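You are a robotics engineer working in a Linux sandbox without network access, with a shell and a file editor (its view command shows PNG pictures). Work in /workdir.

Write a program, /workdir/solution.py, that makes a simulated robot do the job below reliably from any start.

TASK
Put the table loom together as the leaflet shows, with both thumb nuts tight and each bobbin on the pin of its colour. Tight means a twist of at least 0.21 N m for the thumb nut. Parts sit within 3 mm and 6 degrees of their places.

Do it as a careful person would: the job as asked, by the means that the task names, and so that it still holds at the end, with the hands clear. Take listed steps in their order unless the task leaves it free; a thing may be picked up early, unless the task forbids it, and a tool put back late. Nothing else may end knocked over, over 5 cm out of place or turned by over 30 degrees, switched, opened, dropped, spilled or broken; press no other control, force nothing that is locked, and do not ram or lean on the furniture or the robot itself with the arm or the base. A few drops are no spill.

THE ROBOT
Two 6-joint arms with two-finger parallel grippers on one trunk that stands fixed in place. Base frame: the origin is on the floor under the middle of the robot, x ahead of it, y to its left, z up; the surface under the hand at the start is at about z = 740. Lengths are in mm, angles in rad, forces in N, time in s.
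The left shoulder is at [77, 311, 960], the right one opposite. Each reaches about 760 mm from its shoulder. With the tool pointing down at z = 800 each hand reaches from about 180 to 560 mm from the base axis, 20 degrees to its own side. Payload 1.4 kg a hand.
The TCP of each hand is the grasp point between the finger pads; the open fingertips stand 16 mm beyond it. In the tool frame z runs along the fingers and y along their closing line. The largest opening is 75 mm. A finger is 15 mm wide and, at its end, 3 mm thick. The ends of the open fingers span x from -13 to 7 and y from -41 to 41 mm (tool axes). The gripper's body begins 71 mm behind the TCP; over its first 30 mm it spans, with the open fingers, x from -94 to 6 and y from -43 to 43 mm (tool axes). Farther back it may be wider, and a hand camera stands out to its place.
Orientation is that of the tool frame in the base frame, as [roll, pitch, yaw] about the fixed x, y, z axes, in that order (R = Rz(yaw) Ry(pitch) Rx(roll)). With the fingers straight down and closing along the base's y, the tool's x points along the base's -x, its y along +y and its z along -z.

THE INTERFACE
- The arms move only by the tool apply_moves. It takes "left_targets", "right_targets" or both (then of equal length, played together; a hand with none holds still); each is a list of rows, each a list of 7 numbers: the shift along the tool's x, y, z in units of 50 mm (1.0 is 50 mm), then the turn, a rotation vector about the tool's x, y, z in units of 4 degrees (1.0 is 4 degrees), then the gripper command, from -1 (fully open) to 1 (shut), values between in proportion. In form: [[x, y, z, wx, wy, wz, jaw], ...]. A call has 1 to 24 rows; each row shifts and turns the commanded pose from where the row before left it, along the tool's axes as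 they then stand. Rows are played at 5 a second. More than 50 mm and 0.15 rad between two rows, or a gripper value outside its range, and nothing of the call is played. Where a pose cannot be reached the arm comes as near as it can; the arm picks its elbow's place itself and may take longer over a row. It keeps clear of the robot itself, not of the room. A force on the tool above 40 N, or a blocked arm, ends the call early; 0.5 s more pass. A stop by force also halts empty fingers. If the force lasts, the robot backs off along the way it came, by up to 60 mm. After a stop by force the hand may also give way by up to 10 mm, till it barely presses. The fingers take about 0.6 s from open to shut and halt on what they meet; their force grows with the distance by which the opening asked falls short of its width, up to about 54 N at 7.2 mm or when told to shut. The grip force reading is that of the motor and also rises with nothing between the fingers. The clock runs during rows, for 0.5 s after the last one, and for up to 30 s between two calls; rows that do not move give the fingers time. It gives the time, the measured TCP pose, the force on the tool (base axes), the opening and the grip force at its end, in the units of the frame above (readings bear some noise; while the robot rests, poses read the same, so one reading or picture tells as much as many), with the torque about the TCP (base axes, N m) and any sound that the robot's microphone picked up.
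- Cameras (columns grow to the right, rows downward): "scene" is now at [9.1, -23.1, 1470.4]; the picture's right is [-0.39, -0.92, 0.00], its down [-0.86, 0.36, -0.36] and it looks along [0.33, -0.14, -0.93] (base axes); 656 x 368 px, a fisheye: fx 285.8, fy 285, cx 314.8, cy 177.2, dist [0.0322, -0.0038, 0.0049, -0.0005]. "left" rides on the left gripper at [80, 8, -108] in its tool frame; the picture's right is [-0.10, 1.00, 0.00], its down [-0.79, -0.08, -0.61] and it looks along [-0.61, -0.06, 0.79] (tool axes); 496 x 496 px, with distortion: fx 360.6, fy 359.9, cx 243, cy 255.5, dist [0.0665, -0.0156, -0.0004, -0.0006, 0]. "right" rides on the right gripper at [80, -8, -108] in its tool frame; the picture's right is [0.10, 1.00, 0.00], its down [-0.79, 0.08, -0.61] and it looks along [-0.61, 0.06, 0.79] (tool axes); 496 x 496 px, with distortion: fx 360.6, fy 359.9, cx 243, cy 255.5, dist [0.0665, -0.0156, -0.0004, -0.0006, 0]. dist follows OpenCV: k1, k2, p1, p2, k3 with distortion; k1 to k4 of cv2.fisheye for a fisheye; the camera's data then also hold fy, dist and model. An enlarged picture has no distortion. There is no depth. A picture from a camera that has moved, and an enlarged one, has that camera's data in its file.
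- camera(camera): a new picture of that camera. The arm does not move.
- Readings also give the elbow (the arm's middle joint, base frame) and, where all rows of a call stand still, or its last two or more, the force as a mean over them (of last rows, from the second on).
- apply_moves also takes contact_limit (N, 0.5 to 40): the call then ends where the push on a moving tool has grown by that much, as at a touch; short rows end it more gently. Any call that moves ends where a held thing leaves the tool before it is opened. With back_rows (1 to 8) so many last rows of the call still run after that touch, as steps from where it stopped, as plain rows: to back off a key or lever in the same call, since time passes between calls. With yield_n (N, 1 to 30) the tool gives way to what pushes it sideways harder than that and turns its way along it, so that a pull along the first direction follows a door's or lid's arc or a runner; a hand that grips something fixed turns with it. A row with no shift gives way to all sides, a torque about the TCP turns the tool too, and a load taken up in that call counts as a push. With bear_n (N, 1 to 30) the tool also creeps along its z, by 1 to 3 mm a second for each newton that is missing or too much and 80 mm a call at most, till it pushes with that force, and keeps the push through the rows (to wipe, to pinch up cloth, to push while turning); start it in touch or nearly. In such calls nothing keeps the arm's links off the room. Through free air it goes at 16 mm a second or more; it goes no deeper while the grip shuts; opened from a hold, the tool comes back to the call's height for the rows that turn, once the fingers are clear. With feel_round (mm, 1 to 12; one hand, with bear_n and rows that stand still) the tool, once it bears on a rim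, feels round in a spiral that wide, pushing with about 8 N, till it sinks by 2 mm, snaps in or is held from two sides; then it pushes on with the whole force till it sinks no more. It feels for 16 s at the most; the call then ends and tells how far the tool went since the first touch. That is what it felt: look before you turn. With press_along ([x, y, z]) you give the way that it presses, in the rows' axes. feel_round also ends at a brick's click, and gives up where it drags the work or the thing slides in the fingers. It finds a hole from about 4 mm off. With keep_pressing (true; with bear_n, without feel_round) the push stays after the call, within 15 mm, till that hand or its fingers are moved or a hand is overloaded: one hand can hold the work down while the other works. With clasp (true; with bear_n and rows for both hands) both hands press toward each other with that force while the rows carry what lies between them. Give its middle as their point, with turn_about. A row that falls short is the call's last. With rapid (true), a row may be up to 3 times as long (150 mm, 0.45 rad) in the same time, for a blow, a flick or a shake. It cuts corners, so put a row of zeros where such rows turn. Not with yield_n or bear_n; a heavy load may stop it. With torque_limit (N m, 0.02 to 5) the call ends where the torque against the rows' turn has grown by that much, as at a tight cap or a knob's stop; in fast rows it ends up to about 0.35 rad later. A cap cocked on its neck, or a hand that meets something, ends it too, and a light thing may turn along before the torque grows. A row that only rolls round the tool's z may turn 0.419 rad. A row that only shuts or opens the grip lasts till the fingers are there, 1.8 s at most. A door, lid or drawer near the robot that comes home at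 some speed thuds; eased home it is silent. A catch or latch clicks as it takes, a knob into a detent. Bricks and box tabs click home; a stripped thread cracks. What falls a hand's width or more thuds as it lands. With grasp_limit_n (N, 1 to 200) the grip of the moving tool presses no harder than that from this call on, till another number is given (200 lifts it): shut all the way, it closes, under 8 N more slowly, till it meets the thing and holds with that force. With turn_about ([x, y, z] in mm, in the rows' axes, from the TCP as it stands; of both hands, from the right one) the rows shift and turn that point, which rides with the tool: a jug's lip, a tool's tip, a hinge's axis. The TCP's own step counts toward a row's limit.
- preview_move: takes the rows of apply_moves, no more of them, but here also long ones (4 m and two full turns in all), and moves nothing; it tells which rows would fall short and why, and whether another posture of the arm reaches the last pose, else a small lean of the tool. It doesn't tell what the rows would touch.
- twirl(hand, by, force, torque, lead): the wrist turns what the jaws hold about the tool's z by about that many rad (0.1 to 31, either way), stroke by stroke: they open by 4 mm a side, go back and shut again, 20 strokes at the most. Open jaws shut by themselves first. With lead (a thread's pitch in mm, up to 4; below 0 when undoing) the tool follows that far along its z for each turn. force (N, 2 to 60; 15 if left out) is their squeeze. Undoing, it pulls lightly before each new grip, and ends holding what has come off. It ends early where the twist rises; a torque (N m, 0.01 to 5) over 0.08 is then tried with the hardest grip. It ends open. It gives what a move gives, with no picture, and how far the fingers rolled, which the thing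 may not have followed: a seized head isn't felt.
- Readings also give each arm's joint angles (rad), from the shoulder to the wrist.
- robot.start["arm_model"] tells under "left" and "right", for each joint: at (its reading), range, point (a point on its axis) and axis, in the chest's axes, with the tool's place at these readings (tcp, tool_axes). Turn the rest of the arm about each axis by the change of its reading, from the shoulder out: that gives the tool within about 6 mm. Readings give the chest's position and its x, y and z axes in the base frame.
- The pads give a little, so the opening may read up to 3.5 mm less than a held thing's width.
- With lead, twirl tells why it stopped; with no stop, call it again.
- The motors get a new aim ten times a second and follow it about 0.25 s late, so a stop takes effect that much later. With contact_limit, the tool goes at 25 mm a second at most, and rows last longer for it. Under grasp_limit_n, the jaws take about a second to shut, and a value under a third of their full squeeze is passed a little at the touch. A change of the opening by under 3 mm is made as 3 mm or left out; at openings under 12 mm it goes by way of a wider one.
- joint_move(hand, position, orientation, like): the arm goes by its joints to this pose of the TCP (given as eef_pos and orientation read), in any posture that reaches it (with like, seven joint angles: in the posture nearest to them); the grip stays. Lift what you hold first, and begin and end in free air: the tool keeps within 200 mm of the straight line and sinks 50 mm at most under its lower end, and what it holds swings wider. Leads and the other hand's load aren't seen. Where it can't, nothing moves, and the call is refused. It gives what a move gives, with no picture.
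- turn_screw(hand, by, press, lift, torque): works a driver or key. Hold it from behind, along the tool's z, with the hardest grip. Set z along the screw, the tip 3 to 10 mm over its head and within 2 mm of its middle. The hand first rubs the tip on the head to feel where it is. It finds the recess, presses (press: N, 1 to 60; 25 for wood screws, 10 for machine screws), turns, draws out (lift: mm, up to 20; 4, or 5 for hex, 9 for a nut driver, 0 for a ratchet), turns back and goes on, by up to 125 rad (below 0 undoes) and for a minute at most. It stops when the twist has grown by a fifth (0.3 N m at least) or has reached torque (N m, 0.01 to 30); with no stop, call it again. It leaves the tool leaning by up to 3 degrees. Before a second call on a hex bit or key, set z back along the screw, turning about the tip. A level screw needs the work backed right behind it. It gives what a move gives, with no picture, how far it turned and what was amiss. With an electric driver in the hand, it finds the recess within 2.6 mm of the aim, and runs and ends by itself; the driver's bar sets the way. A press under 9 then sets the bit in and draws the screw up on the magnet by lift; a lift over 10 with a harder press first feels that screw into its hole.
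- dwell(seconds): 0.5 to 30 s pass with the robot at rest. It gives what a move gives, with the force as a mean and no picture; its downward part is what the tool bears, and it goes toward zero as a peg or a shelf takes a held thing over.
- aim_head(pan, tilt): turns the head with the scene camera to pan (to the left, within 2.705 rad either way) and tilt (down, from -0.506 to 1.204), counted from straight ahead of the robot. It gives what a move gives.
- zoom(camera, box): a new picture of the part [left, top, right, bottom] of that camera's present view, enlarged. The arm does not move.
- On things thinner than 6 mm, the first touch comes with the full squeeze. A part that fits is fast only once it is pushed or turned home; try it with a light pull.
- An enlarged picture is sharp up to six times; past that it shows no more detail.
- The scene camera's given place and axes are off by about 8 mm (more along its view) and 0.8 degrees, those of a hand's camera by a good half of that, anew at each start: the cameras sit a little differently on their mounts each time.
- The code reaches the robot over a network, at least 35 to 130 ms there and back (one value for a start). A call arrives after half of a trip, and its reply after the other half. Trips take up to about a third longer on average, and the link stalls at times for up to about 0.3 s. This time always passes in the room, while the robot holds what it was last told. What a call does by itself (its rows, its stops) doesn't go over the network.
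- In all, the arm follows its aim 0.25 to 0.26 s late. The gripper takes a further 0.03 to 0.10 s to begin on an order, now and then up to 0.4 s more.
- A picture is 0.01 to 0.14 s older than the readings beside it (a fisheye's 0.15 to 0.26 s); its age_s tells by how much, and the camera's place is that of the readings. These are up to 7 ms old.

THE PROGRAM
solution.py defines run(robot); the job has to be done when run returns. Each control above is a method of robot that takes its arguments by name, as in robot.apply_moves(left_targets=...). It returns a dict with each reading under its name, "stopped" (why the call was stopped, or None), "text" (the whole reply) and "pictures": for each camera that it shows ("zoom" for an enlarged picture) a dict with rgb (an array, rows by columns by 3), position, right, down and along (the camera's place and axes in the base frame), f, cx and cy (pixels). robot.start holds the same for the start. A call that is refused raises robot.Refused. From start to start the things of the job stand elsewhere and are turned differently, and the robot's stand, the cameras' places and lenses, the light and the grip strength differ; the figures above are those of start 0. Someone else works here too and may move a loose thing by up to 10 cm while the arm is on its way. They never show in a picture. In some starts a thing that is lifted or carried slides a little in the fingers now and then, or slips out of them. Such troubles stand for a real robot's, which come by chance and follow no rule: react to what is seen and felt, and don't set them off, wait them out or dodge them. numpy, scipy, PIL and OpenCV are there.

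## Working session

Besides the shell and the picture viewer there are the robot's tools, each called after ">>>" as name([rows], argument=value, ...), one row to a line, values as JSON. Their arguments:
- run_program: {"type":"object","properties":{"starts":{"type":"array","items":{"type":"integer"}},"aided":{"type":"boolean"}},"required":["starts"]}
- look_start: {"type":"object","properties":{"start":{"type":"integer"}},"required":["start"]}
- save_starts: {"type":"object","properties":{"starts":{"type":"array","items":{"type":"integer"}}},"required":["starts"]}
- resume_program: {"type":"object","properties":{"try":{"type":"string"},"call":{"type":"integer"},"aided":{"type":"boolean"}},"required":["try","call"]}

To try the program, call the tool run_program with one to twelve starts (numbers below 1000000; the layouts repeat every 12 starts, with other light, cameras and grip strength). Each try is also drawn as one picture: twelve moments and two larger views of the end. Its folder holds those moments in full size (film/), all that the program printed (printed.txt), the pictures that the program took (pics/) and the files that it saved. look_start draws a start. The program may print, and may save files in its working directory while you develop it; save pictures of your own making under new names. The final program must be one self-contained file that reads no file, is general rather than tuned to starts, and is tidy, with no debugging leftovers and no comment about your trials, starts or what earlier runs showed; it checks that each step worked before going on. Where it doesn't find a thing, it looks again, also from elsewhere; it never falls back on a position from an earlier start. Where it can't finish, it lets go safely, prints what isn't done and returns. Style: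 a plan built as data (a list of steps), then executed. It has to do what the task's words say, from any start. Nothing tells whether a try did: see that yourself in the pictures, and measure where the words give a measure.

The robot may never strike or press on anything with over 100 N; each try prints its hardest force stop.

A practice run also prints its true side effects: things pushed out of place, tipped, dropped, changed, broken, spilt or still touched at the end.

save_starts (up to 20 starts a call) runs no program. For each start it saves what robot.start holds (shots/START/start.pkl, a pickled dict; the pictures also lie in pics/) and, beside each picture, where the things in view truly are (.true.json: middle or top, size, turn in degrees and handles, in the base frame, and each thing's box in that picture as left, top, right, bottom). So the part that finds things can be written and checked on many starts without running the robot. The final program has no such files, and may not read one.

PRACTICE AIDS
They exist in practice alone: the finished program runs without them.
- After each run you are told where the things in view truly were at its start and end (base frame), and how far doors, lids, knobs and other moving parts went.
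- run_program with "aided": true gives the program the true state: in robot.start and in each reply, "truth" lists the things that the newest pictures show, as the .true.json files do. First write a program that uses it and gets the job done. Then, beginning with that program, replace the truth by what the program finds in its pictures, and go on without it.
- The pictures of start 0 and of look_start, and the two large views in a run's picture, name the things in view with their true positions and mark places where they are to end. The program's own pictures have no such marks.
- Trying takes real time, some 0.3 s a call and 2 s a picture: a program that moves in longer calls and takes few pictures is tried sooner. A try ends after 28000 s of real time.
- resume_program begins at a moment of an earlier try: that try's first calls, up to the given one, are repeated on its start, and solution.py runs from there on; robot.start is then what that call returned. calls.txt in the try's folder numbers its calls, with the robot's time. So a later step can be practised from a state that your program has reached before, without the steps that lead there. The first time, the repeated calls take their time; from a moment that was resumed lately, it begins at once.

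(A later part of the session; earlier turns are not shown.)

```bash
cd /workdir && cat src/30_vision.py src/35_search.py
```

```text
# ---------------------------------------------------------------------------
# Vision: fit the shapes' edges to the edges in pictures
# ---------------------------------------------------------------------------

class Node:
    """A frame in the world's tree: a thing, a hand or a camera."""

    def __init__(self, name, local, shape=None, parent=None, cov=None, margin=0.0):
        self.name, self.local, self.shape = name, local, shape
        self.parent, self.cov, self.margin = parent, cov, margin

    @property
    def world(self):
        return self.local if self.parent is None else self.parent.world @ self.local

    @property
    def at(self):
        return self.world[:3, 3]

    def rides_on(self, other):
        return self is other or (self.parent is not None and self.parent.rides_on(other))


class Thing(Node):
    """A thing on the table. Its anchor is the pose at which it was last measured."""

    def __init__(self, name, local, cov=None, parent=None):
        super().__init__(name, local, SHAPES[name], parent, cov)
        self.anchor = local
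        self.colour = self.step = None
        self.tight = False

    @property
    def kind(self):
        return KINDS.get((self.name, self.colour)) or KINDS[self.name]

    @property
    def middle(self):
        return apply(self.world, self.shape.middle)

    def put(self, local, parent):
        self.anchor, self.local, self.parent = local, local, parent

    def attach(self, parent):
        self.put(self.world if parent is None else inv(parent.world) @ self.world, parent)


class Picture:
    """An enlarged picture (it has no distortion) and the node of the camera that took it."""
    BINS = 8

    def __init__(self, data, camera):
        self.camera = camera
        self.rgb = np.asarray(data['rgb'])
        self.f, self.centre = data['f'], np.array([data['cx'], data['cy']])
        self.size = np.array(self.rgb.shape[1::-1])
        self.light = cv2.GaussianBlur(self.rgb.astype(np.float32) + 40, (0, 0), 0.7)
        self.tone = np.log(self.light)
        self.maps = {}

    def project(self, points):
        """Pixels and camera coordinates of points in the world."""
        c = apply(inv(self.camera.world), points)
        return self.centre + self.f * c[..., :2] / np.maximum(c[..., 2:], 1e-3), c

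    def rays(self, pixels):
        flat_ = (np.asarray(pixels, float) - self.centre) / self.f
        return unit(np.concatenate([flat_, np.ones_like(flat_[..., :1])], -1)) @ self.camera.world[:3, :3].T

    def inside(self, pixels, border=2):
        return ((pixels > border) & (pixels < self.size - 1 - border)).all(-1)

    def shows(self, node):
        c = apply(inv(self.camera.world), apply(node.world, node.shape.middle))
        edge = np.abs(self.centre + self.f * c[:2] / max(c[2], 1) - self.size / 2) - self.size / 2
        return c[2] > -node.shape.radius and (edge * max(c[2], 1) / self.f).max() < 1.3 * node.shape.radius

    def cut(self, node, margin):
        """The part of the picture round a thing."""
        pixels = self.project(apply(node.world, node.shape.corners))[0]
        low = np.clip(pixels.min(0) - margin, 0, self.size - 20).astype(int)
        high = np.clip(pixels.max(0) + margin, low + 20, self.size).astype(int)
        cx, cy = self.centre - low
        return Picture(dict(rgb=self.rgb[low[1]:high[1], low[0]:high[0]], f=self.f, cx=cx, cy=cy), self.camera)

    def sample(self, image, pixels):
        grid = pixels.astype(np.float32).reshape(len(pixels), -1, 2)
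        return cv2.remap(image, grid, None, cv2.INTER_LINEAR, borderMode=cv2.BORDER_REPLICATE).reshape(
            *pixels.shape[:-1], -1)

    def nearness(self, width):
        """For each direction of an edge, how near each pixel is to such an edge."""
        if 'distance' not in self.maps:
            smooth = cv2.GaussianBlur(self.tone, (0, 0), 0.8)
            gx, gy = (cv2.Sobel(smooth, cv2.CV_32F, *d) / 8 for d in ((1, 0), (0, 1)))
            floor = max(0.012, 2.5 * np.median(np.hypot(gx, gy).max(2)))
            angle = np.arctan2(2 * (gx * gy).sum(2), (gx * gx - gy * gy).sum(2)) / 2
            ridge = cv2.Canny((gx * 8000).astype(np.int16), (gy * 8000).astype(np.int16),
                              8000 * floor, 16000 * floor, L2gradient=True) > 0
            self.maps['distance'] = np.array([
                cv2.distanceTransform(np.uint8(~(ridge & (np.abs(wrap(angle - a, np.pi)) < 0.33))), cv2.DIST_L2, 3)
                for a in np.arange(self.BINS) * np.pi / self.BINS])
        if width not in self.maps:
            near = np.exp(-0.5 * (np.minimum(self.maps['distance'], 99) / width) ** 2)
            self.maps[width] = near - 0.6 * np.array([cv2.blur(n, (int(20 + 6 * width),) * 2) for n in near])
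        return self.maps[width]


class Probes:
    """The visible edge points of one thing in one picture."""
    PIXEL_NOISE, SHAPE_NOISE = 0.9, 0.6

    def __init__(self, picture, node, blockers, pitch=5.0):
        self.picture, self.node = picture, node
        eye, world = picture.camera.at, node.world
        points, tangents, dark, weight = node.shape.outline(apply(inv(world), eye))
        there = apply(world, points)
        pixels, c = picture.project(there)
        ahead = picture.project(apply(world, points + tangents * Shape.SPACING))[0] - pixels
        length = np.linalg.norm(ahead, axis=1)
        keep = picture.inside(pixels, 4) & (c[:, 2] > 20) & (length * c[:, 2] > 0.12 * picture.f * Shape.SPACING)
        run = np.cumsum(np.minimum(length * keep, pitch)) // pitch
        keep &= np.diff(run, prepend=-1) > 0
        for other in blockers:
            if keep.any() and other is not node:
                back = inv(other.world)
                keep[keep] = ~other.shape.hides(apply(back, eye), apply(back, there[keep]), other.margin - 0.3)
        if keep.any():
            keep[keep] = ~node.shape.hides(apply(inv(world), eye), points[keep], -0.3)
        self.points, self.weight = points[keep], weight[keep, 0]
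        self.noise = np.hypot(self.PIXEL_NOISE, self.SHAPE_NOISE * picture.f / c[keep, 2])
        self.along = unit(ahead[keep])
        self.normal = self.along[:, ::-1] * (-1, 1)
        self.bins = np.round(np.arctan2(*self.normal.T[::-1]) / np.pi * Picture.BINS).astype(int) % Picture.BINS
        darker = picture.project(apply(world, points[keep] + dark[keep] * 0.1))[0] - pixels[keep]
        self.sign = -np.sign(np.round((darker * self.normal).sum(1), 6))
        self.peaks = self.strength = self.miss = None

    def __len__(self):
        return len(self.points)

    def pixels(self):
        return self.picture.project(apply(self.node.world, self.points))[0]

    def share(self, node):
        """1 if the points move with a node, -1 if the camera does, 0 if both or neither."""
        return int(self.node.rides_on(node)) - int(self.picture.camera.rides_on(node))

    def slopes(self, free):
        """The points' pixels, and how they move with a nudge of each free node."""
        there = apply(self.node.world, self.points)
        pixels, c = self.picture.project(there)
        axes = self.picture.camera.world[:3, :3].T
        by_point = (axes[:2] - (c[:, :2] / c[:, 2:])[:, :, None] * axes[2]) * (self.picture.f / c[:, 2])[:, None, None]
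        slopes = np.zeros((len(c), 2, 6 * len(free)))
        for i, node in enumerate(free):
            share = self.share(node)
            if share:
                frame = np.eye(3) if node.parent is None else node.parent.world[:3, :3]
                slopes[..., 6 * i:6 * i + 3] = share * by_point @ frame
                slopes[..., 6 * i + 3:6 * i + 6] = share * np.cross((there - node.at)[:, None], by_point) @ frame
        return pixels, slopes

    def measure(self, reach):
        """Find the picture's edges across each point, within reach pixels."""
        self.origin = self.pixels()
        steps = np.arange(-reach - 1, reach + 1.01, 0.5)
        grid = (self.origin[:, None, None] + steps[:, None, None] * self.normal[:, None, None]
                + np.arange(-2, 3)[:, None] * self.along[:, None, None])
        strips = self.picture.sample(self.picture.light, grid).mean(2)
        change = (strips[:, 2:] - strips[:, :-2]) / strips.mean(1, keepdims=True)
        size = np.linalg.norm(change, axis=2)
        size[self.sign[:, None] * change.sum(2) < 0] *= 0.1
        left, mid, right = size[:, :-2], size[:, 1:-1], size[:, 2:]
        top = (mid >= left) & (mid > right) & (mid > 0.022) & (mid > 1.8 * np.quantile(size, 0.25, axis=1)[:, None])
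        place = steps[2:-2] + 0.25 * (left - right) / np.minimum(left - 2 * mid + right, -1e-9)
        strength = np.where(top, mid, 0)
        order = np.argsort(-strength, axis=1)[:, :4]
        self.peaks = np.take_along_axis(np.where(top, place, 99), order, 1)
        self.strength = np.take_along_axis(strength, order, 1)

    def pull(self, pixels, width):
        """Each point's offset to its likeliest edge, and the trust in it."""
        offset = self.peaks - ((pixels - self.origin) * self.normal).sum(1)[:, None]
        merit = self.strength / (self.strength + 0.06) / (1 + (offset / width) ** 2) ** 2
        best = merit.argmax(1)[:, None]
        self.miss = np.take_along_axis(offset, best, 1)[:, 0]
        return self.miss, np.take_along_axis(merit, best, 1)[:, 0] * self.weight

    @property
    def hits(self):
        return np.abs(self.miss) < 0.85 * self.noise


class Fit:
    """Moves the free nodes, held by their covariances, till the things' edges lie on those in the pictures."""

    def __init__(self, pictures, things, free, blockers, cov=None):
        self.pictures, self.things, self.free, self.blockers = pictures, things, free, blockers
        self.prior = [node.local for node in free]
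        self.cov = block_diag(*(node.cov for node in free)) if cov is None else cov
        self.stiffness = np.linalg.inv(self.cov)
        self.probes, self.posterior = [], self.cov
        self.random = np.random.default_rng(0)

    def place(self, locals_):
        for node, local in zip(self.free, locals_):
            node.local = local

    def move(self, step):
        self.place([nudge(node.local, s) for node, s in zip(self.free, step.reshape(-1, 6))])

    def strain(self):
        return np.concatenate([gap(prior, node.local) for prior, node in zip(self.prior, self.free)])

    def probe(self, pitch=5.0):
        found = (Probes(p, node, self.blockers, pitch) for p in self.pictures for node in self.things)
        self.probes = [p for p in found if len(p)]

    def search(self, count, lead):
        """Draw poses of the leading nodes, narrow in on those near many edges, and return the best few."""
        self.probe(9.0)
        probes = [p for p in self.probes if any(map(p.share, self.free[:lead]))]
        if not probes:
            return [np.zeros(len(self.cov))]
        root = np.linalg.cholesky(self.cov)[:, :6 * lead]
        size, sets = root.shape[1], []
        for p in probes:
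            kin = [each for each in probes if (each.node in self.free[:lead]) == (p.node in self.free[:lead])]
            thin = max(1, round(sum(map(len, kin)) / 200))
            pixels, slopes = p.slopes(self.free)
            sets.append((p.picture, pixels[::thin], slopes[::thin] @ root, p.bins[::thin], p.weight[::thin] * thin))
        moves = np.vstack([s[2].reshape(-1, size) for s in sets])
        gains, modes = np.linalg.eigh(moves.T @ moves / len(moves))
        gains = np.sqrt(np.maximum(gains, 1e-9))

        def score(draws, width):
            total = -0.7 * (draws ** 2).sum(1)
            for picture, pixels, slopes, bins, weight in sets:
                at = (slopes.reshape(-1, size) @ draws.T).reshape(len(pixels), 2, -1) + pixels[..., None] + 0.5
                u, v = (at[:, k].astype(np.int32).clip(0, picture.size[k] - 1) for k in (0, 1))
                total += weight @ picture.nearness(width)[bins[:, None], v, u]
            return total

        def distinct(draws, scores, apart, most):
            chosen, open_ = [], np.ones(len(draws), bool)
            seen = draws @ modes * gains
            while open_.any() and len(chosen) < most:
                chosen.append(np.where(open_, scores, -np.inf).argmax())
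                open_ &= np.linalg.norm(seen - seen[chosen[-1]], axis=1) > apart
            return draws[chosen]

        widths = [w for w in (12, 8, 5, 3.5, 2.5, 1.7, 1.2) if w < max(gains.max() / 2, 2.6)]
        draws = self.random.normal(size=(4000 if gains.max() > 6 else 1200, size)) * 1.2
        draws[0] = 0
        for width in widths + widths[-1:]:
            kept = distinct(draws, score(draws, width), 0.8 * width, 24)
            jitter = self.random.normal(size=(len(kept), 50, size)) * np.minimum(0.55, 0.55 * width / gains) @ modes.T
            jitter *= self.random.uniform(0.2, 1.3, (len(kept), 50, 1))
            jitter[:, 0] = 0
            draws = (kept[:, None] + jitter).reshape(-1, size)
        return list(distinct(draws, score(draws, widths[-1]), 2.5, count) @ root.T)

    def refine(self, stages=((7, 2.5), (4, 1.2), (3, 0.7))):
        for reach, width in stages:
            self.probe()
            for p in self.probes:
                p.measure(reach)
            for _ in range(4):
                normal, pull = self.stiffness.copy(), -self.stiffness @ self.strain()
                self.merit = -0.5 * self.strain() @ self.stiffness @ self.strain()
                for p in self.probes:
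                    pixels, slopes = p.slopes(self.free)
                    rows = np.einsum('nk,nkj->nj', p.normal, slopes)
                    offset, trust = p.pull(pixels, width)
                    normal += rows.T @ (rows * (trust / p.noise ** 2)[:, None])
                    pull += rows.T @ (offset * trust / p.noise ** 2)
                    self.merit += trust.sum()
                self.move(np.linalg.solve(normal, pull))
        self.posterior = np.linalg.inv(normal)
        return self.merit

    def run(self, count=3, lead=1):
        tried = []
        for step in self.search(count, lead):
            self.place(self.prior)
            self.move(step)
            tried.append((self.refine(((6, 2.0), (3, 1.0))), [node.local for node in self.free]))
        self.place(max(tried, key=lambda t: t[0])[1])
        self.refine(((4, 1.0), (3, 0.7)))
        return self

    def support(self, *nodes):
        """The share of some things' visible edge points that lie on an edge, and their number."""
        own = [p for p in self.probes if p.node in nodes]
        total = sum(p.weight.sum() for p in own)
        return (sum(p.weight @ p.hits for p in own) / total if total else 0.0), total

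    def grade(self, node, probes):
        """The support among some probes for a free node: the mean of that in all and that in its weakest way of moving."""
        i = 6 * self.free.index(node)
        due = seen = self.stiffness[i:i + 6, i:i + 6]
        for p in probes:
            rows = np.einsum('nk,nkj->nj', p.normal, p.slopes([node])[1]) * (np.sqrt(p.weight) / p.noise)[:, None]
            due, seen = due + rows.T @ rows, seen + rows[p.hits].T @ rows[p.hits]
        share = (5 + sum(p.weight @ p.hits for p in probes)) / (8 + sum(p.weight.sum() for p in probes))
        return (share + np.linalg.eigvals(np.linalg.solve(due, seen)).real.min()) / 2

    def cov_of(self, node):
        i = 6 * self.free.index(node)
        return self.posterior[i:i + 6, i:i + 6]


# ---------------------------------------------------------------------------
# Searching a picture for a thing whose place is not known
# ---------------------------------------------------------------------------

WORKPLACE = ((240.0, 740.0), (-560.0, 560.0))
COLOURS = {'red': (170, 35, 35), 'yellow': (215, 165, 40), 'blue': (35, 60, 140), 'white': (220, 210, 190)}


def floor_under(spots, things):
    """The height of the table, a tray or the board at each of some places (x, y)."""
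    heights = np.full(len(spots), TABLE_Z)
    for thing in things:
        if thing.name in FLOORS:
            own = apply(inv(thing.world), np.c_[spots, heights])[:, :2]
            heights[(np.abs(own) < thing.shape.high[:2]).all(1)] = TABLE_Z + FLOORS[thing.name]
    return heights


def resting(shape, roll):
    """The pose in which a shape, rolled about its x by some degrees, lies on a floor with its middle over the origin."""
    r = rot(EX * roll * DEG)
    return pose(np.r_[-(r @ shape.middle)[:2], -(shape.corners @ r[2]).min()], r)


def colour_of(picture, thing, blockers):
    """The name of the colour that most of a thing's painted points show; None if too few are in sight."""
    points = apply(thing.world, np.reshape(thing.shape.paint, (-1, 3)))
    for other in blockers:
        back = inv(other.world)
        points = points[~other.shape.hides(apply(back, picture.camera.at), apply(back, points), other.margin - 0.3)]
    pixels = picture.project(points)[0]
    pixels = pixels[picture.inside(pixels)]
    if len(pixels) < 4:
        return None
    misses = np.log(picture.sample(picture.rgb, pixels) + 15.0)[:, None] - np.log(np.add(list(COLOURS.values()), 15))
    return list(COLOURS)[np.bincount(misses.std(2).argmin(1)).argmax()]


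def find_trays(picture):
    """The poses of the two dark red trays."""
    step, half = 2.5, SHAPES['tray'].high[:2]
    xs, ys = (np.arange(low - 60, high + 60, step) for low, high in WORKPLACE)
    spots = np.stack(np.meshgrid(xs, ys, [TABLE_Z + 8]), -1)[:, :, 0]
    red = np.float32(picture.sample(picture.tone, picture.project(spots)[0]) @ (1, -2, 1) > 0.25)
    cells = np.stack(np.meshgrid(*[np.arange(-76, 77) * step] * 2), -1)
    yaws, scores, found = np.arange(-45, 45) * DEG, [], []
    for yaw in yaws:
        outside = (np.abs(cells @ rot(EZ * yaw)[:2, :2]) - half).max(-1)
        kernel = np.where(outside < 0, 1 + 2 * (outside > -8), -3.0 * (outside < 8))
        scores.append(cv2.filter2D(red, -1, kernel / kernel.clip(0).sum(), borderType=cv2.BORDER_CONSTANT))
    scores = np.array(scores)
    while len(found) < 2 and scores.max() > 0.25:
        i, v, u = np.unravel_index(scores.argmax(), scores.shape)
        found.append(flat(xs[u], ys[v], TABLE_Z, yaws[i]))
        scores[:, np.linalg.norm(spots - spots[v, u], axis=-1) < 240] = 0
    return found


def unexplained(picture, things):
    """A mask of the pixels that no known part covers."""
    mask = np.ones(picture.size[::-1], np.uint8)
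    for thing in things:
        if thing.name not in FLOORS:
            for corners in thing.shape.pieces:
                pixels, c = picture.project(apply(thing.world, corners))
                if c[:, 2].min() > 20:
                    cv2.fillConvexPoly(mask, cv2.convexHull(np.int32(pixels.clip(-1e4, 1e4))), 0)
    return cv2.erode(mask, np.ones((5, 5), np.uint8))


def scan(picture, name, roll, things, count):
    """The likeliest poses of a thing that lies in one way anywhere on the workplace."""
    shape, period = SHAPES[name], LIES[name][roll] * DEG
    rest = resting(shape, roll)
    step = np.clip(shape.radius / 17, 2.5, 9)
    spots = np.stack(np.meshgrid(*(np.arange(*ends, step) for ends in WORKPLACE)), -1).reshape(-1, 2)
    spots = np.c_[spots, floor_under(spots, things)]
    pixels, c = picture.project(spots)
    seen = picture.inside(pixels) & (c[:, 2] > 100)
    spots, scale = spots[seen], picture.f / np.median(c[seen, 2])
    near = picture.nearness(round(0.55 * step * scale)) * unexplained(picture, things)
    reach = np.linalg.norm(apply(rest, shape.corners)[:, :2], axis=1).max()
    yaws = np.linspace(0, period, 1 + int(period * reach / step), endpoint=False)
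    scores = np.zeros((len(yaws), len(spots)), np.float32)
    cells = np.unique((spots[:, :2] - spots[:, :2].min(0)) // 190, axis=0, return_inverse=True)[1].ravel()
    for cell in (np.flatnonzero(cells == i) for i in range(cells.max() + 1)):
        centre = spots[cell].mean(0)
        shifts = np.float32((spots[cell] - centre) @ picture.camera.world[:3, :3]).T
        for i, yaw in enumerate(yaws):
            p = Probes(picture, Node('', flat(*centre, yaw) @ rest, shape), [], scale * max(3, shape.radius / 8))
            c = np.float32(picture.project(apply(p.node.world, p.points))[1]).T[:, :, None] + shifts[:, None]
            u, v = ((c[k] / c[2] * picture.f + float(picture.centre[k] + 0.5)).astype(np.int32)
                    .clip(0, picture.size[k] - 1) for k in (0, 1))
            scores[i, cell] = p.weight @ near[p.bins[:, None], v, u] / np.sqrt(p.weight.sum() + 5)
    found = []
    for _ in range(count):
        i, j = np.unravel_index(scores.argmax(), scores.shape)
        found.append(flat(*spots[j], yaws[i]) @ rest)
        alike = np.abs(wrap(yaws - yaws[i], period + 1e-9)) * reach < 4 * step
        scores[np.ix_(alike, np.linalg.norm(spots - spots[j], axis=1) < 3 * step)] = 0
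    return found
```

```bash
cd /workdir && cat src/40_kinematics.py src/45_grips.py
```

```text
# ---------------------------------------------------------------------------
# The arm's geometry
# ---------------------------------------------------------------------------

JOINTS = [0, 1, 3, 4, 5, 6]
DOWN = np.diag([-1.0, 1.0, -1.0])
FINGER_EDGE, FINGER_TIP = 6.3, 15.5


def finger_shape(side):
    """A finger, with its pad in the plane y = 0."""
    s = Shape()
    end, tip, knee, heel = ((FINGER_EDGE, side * y, z) for y, z in ((0, 15.5), (2.6, 15.5), (7.4, -11.2), (21.5, -45)))
    pad = [(-5.9, 0, 15.5), (-27.2, side * 0.5, -10), (-42.3, side * 1.5, -28)]
    s.line(tip, knee, EX, dark=-side * EY)
    s.line(knee, heel, EX, dark=-side * EY)
    s.line(end, tip, EX, dark=-EZ, weight=3, trim=0.7)
    s.line(end, pad[0], -side * EY, dark=-EZ)
    s.line(pad[0], pad[1], -side * EY, dark=EX, weight=0.5)
    s.line(pad[1], pad[2], -side * EY, dark=EX, weight=0.5)
    waist = (FINGER_EDGE, side * 0.6, -11.2)
    s.solid([end, tip, knee, waist, *pad[:2], (-5.9, side * 2.6, 15.5), (-27.2, side * 5, -10)])
    s.solid([knee, heel, waist, *pad[1:], (-42.3, side * 10, -28),
             *itertools.product((FINGER_EDGE, -60), (side * 3, side * 25), (-62,))])
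    return s.finish()


def palm_shape():
    s = Shape()
    s.block((-94, 6), (-46, 46), (-88, -64))
    s.block((0, 12), (-60, 60), (-88, -57))
    s.lathe((-44, 0, 0), EZ, [(-200, 30), (-88, 30)], bare=(0,))
    return s.finish()


def limb_shape(length):
    s = Shape()
    s.lathe((0, 0, 0), EX, [(-35, 45), (length + 35, 45)], bare=(0,))
    return s.finish()


def finger_points():
    """Points on the surface of the finger on the +y side, with its pad in the plane y = 0."""
    points = []
    for z, far, inner, outer in ((FINGER_TIP, -6, 0, 2.6), (10, -10.5, 0, 3.6), (4, -15.5, 0, 4.7), (-3, -21.5, 0, 5.9),
                                 (-11, -28, 0.5, 7.4), (-20, -36, 1, 11), (-29, -43, 1.5, 15), (-38, -54, 2, 18.5),
                                 (-47, -72, 2.5, 22), (-54, -94, 3, 24), (-63, -94, 3, 25)):
        for x in np.linspace(far, FINGER_EDGE, 2 + int((FINGER_EDGE - far) // (7 if z > -30 else 12))):
            points += [(x, inner, z), (x, outer, z)]
    return np.array(points)


def palm_balls(side):
    """Balls (centre and radius) that cover the gripper's body, the camera and its stalk."""
    balls = [(x, y, -76, 12) for x in np.linspace(-84, -4, 6) for y in np.linspace(-46, 46, 7)
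             if x in (-84, -4) or abs(y) == 46 or y == 0]
    balls += [(-44, 0, z, 31) for z in (-110, -135, -160, -185)]
    balls += [(x, side * 8 * (x + 44) / 134, -120, 7) for x in range(-10, 80, 9)]
    balls += [(88, side * 8, -118, 19)]
    return np.array(balls, float)


class Linkage:
    """One arm as its motors read it: a turret, three joints in one plane, a sideways wrist and a roll."""

    def __init__(self, model, chest):
        self.rest = np.array(model['at'])[JOINTS]
        self.limits = np.array(model['range'])[JOINTS]
        self.points = apply(chest, np.array(model['point'])[JOINTS])
        self.axes = unit(np.array(model['axis'])[JOINTS] @ chest[:3, :3].T)
        self.tool = chest @ pose(model['tcp'], Rotation.from_matrix(np.array(model['tool_axes']).T).as_matrix())
        p, a = self.points, self.axes
        wrist = p[4] + a[4] * ((p[5] - p[4]) @ a[4])
        self.wrist = apply(inv(self.tool), wrist)
        out = unit(np.cross(a[1], EZ))
        self.shoulder = np.array([(p[1] - p[0]) @ out, p[1][2]])
        links = np.array([p[2] - p[1], p[3] - p[2], wrist - p[3]])
        self.lengths = np.hypot(links @ out, links[:, 2])
        self.senses = np.sign([a[0][2], 1, 1, 1, a[4] @ out, a[5] @ self.tool[:3, 2]])
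        self.zero = self.rest - self.angles(self.tool[None])[0][0] * self.senses

    def forward(self, q):
        """The tool's pose, the joints' places and their axes."""
        m, points, axes = np.eye(4), [], []
        for i, (p, a) in enumerate(zip(self.points, self.axes)):
            points.append(apply(m, p))
            axes.append(m[:3, :3] @ a)
            r = rot(a * (q[i] - self.rest[i]))
            m = m @ pose(p - r @ p, r)
        return m @ self.tool, np.array(points), np.array(axes)

    def angles(self, tools):
        """For many tool poses: geometric joint angles, reach to spare, and balls that cover the arm."""
        x, z = tools[:, :3, 0], tools[:, :3, 2]
        wrist = tools[:, :3, 3] + tools[:, :3, :3] @ self.wrist
        out = unit((wrist - self.points[0]) * (1, 1, 0))
        normal = np.cross(EZ, out)
        sideways = (z * normal).sum(1)
        link = unit(z - sideways[:, None] * normal)
        hinge = np.cross(link, normal)
        upper, fore, short = self.lengths
        end = wrist - short * link
        u, v = ((end - self.points[0]) * out).sum(1) - self.shoulder[0], self.shoulder[1] - end[:, 2]
        span = np.hypot(u, v)
        bend = np.arccos(np.clip((span ** 2 - upper ** 2 - fore ** 2) / (2 * upper * fore), -1, 1))
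        dip = np.arctan2(v, u) - np.arctan2(fore * np.sin(bend), upper + fore * np.cos(bend))
        pitch = np.arctan2(-link[:, 2], (link * out).sum(1))
        angles = np.stack([np.arctan2(out[:, 1], out[:, 0]), dip, bend, pitch - dip - bend,
                           np.arcsin(np.clip(sideways, -1, 1)),
                           np.arctan2((np.cross(-hinge, x) * z).sum(1), (-hinge * x).sum(1))], 1)
        back = -np.cos(dip + bend)[:, None] * out + np.sin(dip + bend)[:, None] * EZ
        balls = [(wrist + 50 * hinge, 38), (end, 45)] + [(end + d * back, 40) for d in (50, 100, 150, 200, 250)]
        return angles, upper + fore - span, np.stack([np.c_[c, np.full(len(c), r)] for c, r in balls], 1)

    def inverse(self, tools):
        angles, spare, balls = self.angles(tools)
        return self.zero + angles * self.senses, spare, balls

    def spare(self, q):
        """How much farther the arm could reach."""
        upper, fore, _ = self.lengths
        return upper + fore - np.sqrt(upper ** 2 + fore ** 2 + 2 * upper * fore * np.cos(q[..., 2] - self.zero[2]))

    def room(self, q):
        """How far the joints are from their ends."""
        return np.minimum(q - self.limits[:, 0], self.limits[:, 1] - q).min(-1)

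    def within(self, q):
        """Joint angles kept off their ends, and the elbow off its straight place."""
        low = self.limits[:, 0] + 0.02
        low[2] = self.zero[2] + 0.27
        return np.clip(q, low, self.limits[:, 1] - 0.02)


class Calibration:
    """Where the tool truly is at given joint readings: a Kalman filter on the arm's errors, fed by pictures."""
    OFFSETS, SAG, BASE, TOOL, DRIFT, SLACK = np.split(np.arange(33), [6, 9, 15, 21, 27])
    USUAL = np.r_[[0] * 6, 0.0075, 0.004, 0.011, 0, 0, 0, 0, -0.8 * DEG, 0, [0] * 12, -0.002, [0] * 5]
    SPREAD = np.r_[[0.007] * 3, 0.05, 0.03, 0.05, [0.003] * 3, [30] * 3, 0.25 * DEG, 0.4 * DEG, 0.25 * DEG, [0.6] * 3,
                   [0.3 * DEG] * 3, [0.8] * 3, [0.15 * DEG] * 3, 0.0015, [0.0007] * 5]

    def __init__(self, link):
        self.link = link
        self.state, self.cov = self.USUAL.copy(), np.diag(self.SPREAD ** 2)
        self.sense = np.zeros(6)    # the way that each joint last went, from -1 to 1
        # The readings are nearly right with the arm straight ahead and the fingers down.
        ahead = pose((400, link.points[0][1], 900), DOWN)
        tool, slopes = self.predict(link.inverse(ahead[None])[0][0])
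        gain = self.cov @ slopes[:3].T @ np.linalg.inv(slopes[:3] @ self.cov @ slopes[:3].T + 4 * np.eye(3))
        self.state += gain @ gap(tool, ahead)[:3]
        self.cov = self.first_cov = self.cov - gain @ slopes[:3] @ self.cov

    def predict(self, q):
        """The tool's true pose, and how it moves with the errors (the first six: with the joints)."""
        x = self.state
        tool, points, axes = self.link.forward(q)
        masses = np.array([points[2], points[3], apply(tool, (-44, 0, -120))])
        load = np.array([-np.cross(masses[i - 1:] - points[i], EZ).sum(0) @ axes[i] for i in (1, 2, 3)])
        load /= (900, 550, 190)
        true = q + x[self.OFFSETS] + x[self.SLACK] * self.sense + np.r_[0, x[self.SAG] * load, 0, 0]
        tool, points, axes = self.link.forward(true)
        at, frame, none = tool[:3, 3], tool[:3, :3], np.zeros((3, 3))
        joints = np.vstack([np.cross(axes, at - points).T, axes.T])
        shifts = np.hstack([np.block([[np.eye(3), -skew(at - points[0])], [none, np.eye(3)]]),
                            np.block([[frame, none], [none, frame]]), np.eye(6)])
        return (nudge(tool, shifts @ x[np.r_[self.BASE, self.TOOL, self.DRIFT]]),
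                np.hstack([joints, joints[:, 1:4] * load, shifts, joints * self.sense]))

    def inverse(self, tools):
        """For many true tool poses: joint readings, reach to spare, room to the joints' ends, and the arm's balls.

        Reach and room have to suffice both for the arm as it is and for the arm as it is read.
        """
        x, link = self.state, self.link
        true, spare, balls = link.inverse(tools)
        base = shifted(turned(np.eye(4), link.points[0], x[self.BASE][3:]), x[self.BASE][:3])
        q = link.inverse(inv(base) @ tools @ inv(nudge(np.eye(4), x[self.TOOL])))[0] - x[self.OFFSETS]
        return q, np.minimum(spare, link.spare(q)), np.minimum(link.room(true), link.room(q)), balls

    def aim(self, goal):
        """The joint readings at which the tool truly has a pose, or comes nearest to it."""
        q = self.link.within(self.inverse(goal[None])[0][0])
        scale = np.r_[1, 1, 1, 60, 60, 60]
        for _ in range(8):
            tool, slopes = self.predict(q)
            miss, slopes = gap(tool, goal) * scale, slopes[:, :6] * scale[:, None]
            if np.abs(miss).max() < 0.02:
                break
            free = np.ones(6, bool)
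            for _ in range(2):
                step = np.linalg.solve((slopes * free).T @ (slopes * free) + 5 * np.eye(6), (slopes * free).T @ miss)
                free &= np.abs(self.link.within(q + step) - q) > 0.5 * np.abs(step) - 1e-9
            q = self.link.within(q + step.clip(-0.2, 0.2))
        return q

    def moved(self, change):
        """What holds only for one place fades as the joints move."""
        keep = np.ones(len(self.state))
        keep[self.DRIFT] = 0.95 * np.exp(-np.linalg.norm(change) / 0.8)
        self.state *= keep
        self.cov = self.cov * np.outer(keep, keep) + np.diag((1 - keep ** 2) * self.SPREAD ** 2)

    def forget(self):
        """Trust what was learnt no more than what was known at first."""
        self.cov = self.first_cov

    def unsettle(self, cov):
        """Allow for an error that holds only for this place."""
        self.cov = self.cov.copy()
        self.cov[np.ix_(self.DRIFT, self.DRIFT)] += cov

    def doubt(self, q):
        slopes = self.predict(q)[1]
        return slopes @ self.cov @ slopes.T + spread(0.1, 0.03)

    def learn(self, q, seen, cov):
        """Take over a pose and its covariance that a fit has made of the predicted ones."""
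        tool, slopes = self.predict(q)
        gain = self.cov @ slopes.T @ np.linalg.inv(self.doubt(q))
        self.cov = self.cov - gain @ (self.doubt(q) - cov) @ gain.T
        self.state = self.state + gain @ gap(tool, seen)


# ---------------------------------------------------------------------------
# Ways to hold each kind of part
# ---------------------------------------------------------------------------

PAD_MIDDLE = np.array([-2.0, 0.0, 5.0])
PAD_POINTS = np.array([(x, 0, z) for z in np.arange(14.0, -10, -2.5) for x in np.arange(5, 0.83 * z - 18, -2.5)])
FINGER_POINTS = finger_points()


def tools_apply(tools, points):
    """Points of the tool, for each of many tool poses."""
    return points @ tools[:, :3, :3].transpose(0, 2, 1) + tools[:, None, :3, 3]


def spins(count, axis=EZ):
    return [pose(r=rot(axis * a)) for a in np.arange(count) * 2 * np.pi / count]


class Kind:
    """A kind of part: its shape and weight, the turns that leave it alike, and its grips as tool poses in its frame.

    Each pinch is a turn (degrees) that takes y to its closing line, a width, and places for the pads' middle,
    with a price for each.
    """

    def __init__(self, shape, weight, alike, pinches):
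        self.shape, self.weight, self.alike = SHAPES[shape], weight, np.array(alike)
        grips, widths, prices = [], [], []
        for (turn, width, places), lean in itertools.product(pinches, np.arange(-90, 91, 7.5) * DEG):
            turn = rot(np.multiply(turn, DEG))
            frame = turn @ rot(-EY * lean) @ DOWN
            for x, z, price in places:
                grips.append(pose(turn @ (x, 0, z) - frame @ PAD_MIDDLE, frame))
                widths.append(width)
                prices.append(price)
        grips, widths = np.array(grips), np.array(widths, float)
        across = grips[:, None, :3, 1] * widths[:, None, None] / 2
        pads, fingers = tools_apply(grips, PAD_POINTS), tools_apply(grips, FINGER_POINTS[::2] * (1, 0, 1))
        palm = palm_balls(0)
        touch = np.min([(self.distance(pads + side * (across - unit(across))) < 0).sum(1) for side in (-1, 1)], 0)
        room = np.min([self.distance(fingers + side * (across + 2 * unit(across))).min(1) for side in (-1, 1)], 0)
        keep = (touch >= 8) & (room > 0.3) & ((self.distance(tools_apply(grips, palm[:, :3])) - palm[:, 3]).min(1) > 6)
        self.grips, self.widths, self.prices = grips[keep], widths[keep], (prices + 14 / np.maximum(touch, 1))[keep]
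        spans = (np.linspace(a, b, 2 + int((b - a) // 14)) for a, b in zip(self.shape.low, self.shape.high))
        grid = np.array(list(itertools.product(*spans)))
        self.points = np.vstack([grid[self.shape.distance(grid) < 5], self.shape.corners[::5]])

    def distance(self, points):
        return self.shape.distance(points.reshape(-1, 3)).reshape(points.shape[:-1])


def places(xs, zs, price=0.0, per_mm=0.0):
    return [(x, z, price + per_mm * abs(x)) for x in xs for z in zs]


def kinds():
    square = (0, 0, 0)
    barrel = places((-45, -20, 0, 20), (0, 4), per_mm=0.015)
    plank = (places((-38, -20, 0, 20), (66, 74), per_mm=0.015) + places((-76, -60), (52,), per_mm=0.02)
             + places((-77,), (70,), per_mm=0.02))
    return {
        'side': Kind('side', 1.45, spins(2), [(square, 16, plank)]),
        'heddle': Kind('heddle', 0.55, spins(2), [(square, 10, places((-52, -40, -20, 0), (109,), per_mm=0.01)
                                                   + places((-55,), (80, 95), 0.8))]),
        'roller': Kind('roller', 0.7, [a @ b for a in spins(2) for b in spins(45, EX)],
                       [(square, 32.6, barrel), (square, 23.4, places((-94, -91, 91, 94), (0, 2.5, 5), 1.0))]),
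        ('roller', 'red'): Kind('roller', 0.7, spins(2), [((roll, 0, 0), 32.6, barrel) for roll in range(-40, 41, 10)]),
        'rail': Kind('rail', 0.22, spins(2),
                     [(square, 18, places((-76, -60, -45, -22, 0), (12, 13.5, 15), per_mm=0.015))]),
        'nut': Kind('nut', 0.1, spins(72),
                    [(square, 28.4, places((0,), (15, 16.5)) + places((-3, -6), (15,), per_mm=0.1)),
                     ((180, 0, 0), 28.4, places((0,), (-3.5, -7), 2.0))]),
        'bobbin': Kind('bobbin', 0.15, spins(36), [(square, 27.5, places((0,), (26, 33)))]),
        'comb': Kind('comb', 0.15, spins(2), [(square, 12, places((-13, 0), (28,)))]
                     + [((0, 0, bearing), 19, places((0,), (66, 76), 0.6)) for bearing in range(0, 180, 15)])}


KINDS = kinds()


def way_out(tools):
    """The steepest way by which open fingers slip off what is between them."""
    closing = tools[..., :3, 1]
    return unit(EZ - closing[..., 2:] * closing)


def clearance(balls, things, limit=40.0):
    """The least distance from the table and from things, for each row of balls (centre and radius)."""
    centres, radii = balls[..., :3].reshape(-1, 3), balls[..., 3].ravel()
    least = np.minimum(centres[:, 2] - TABLE_Z - radii, limit)
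    for thing in things:
        own = apply(inv(thing.world), centres)
        near = np.maximum(thing.shape.low - own, own - thing.shape.high).max(1) - radii < least
        if near.any():
            least[near] = np.minimum(least[near], thing.shape.distance(own[near]) - radii[near])
    return least.reshape(balls.shape[:-1]).min(-1)
```

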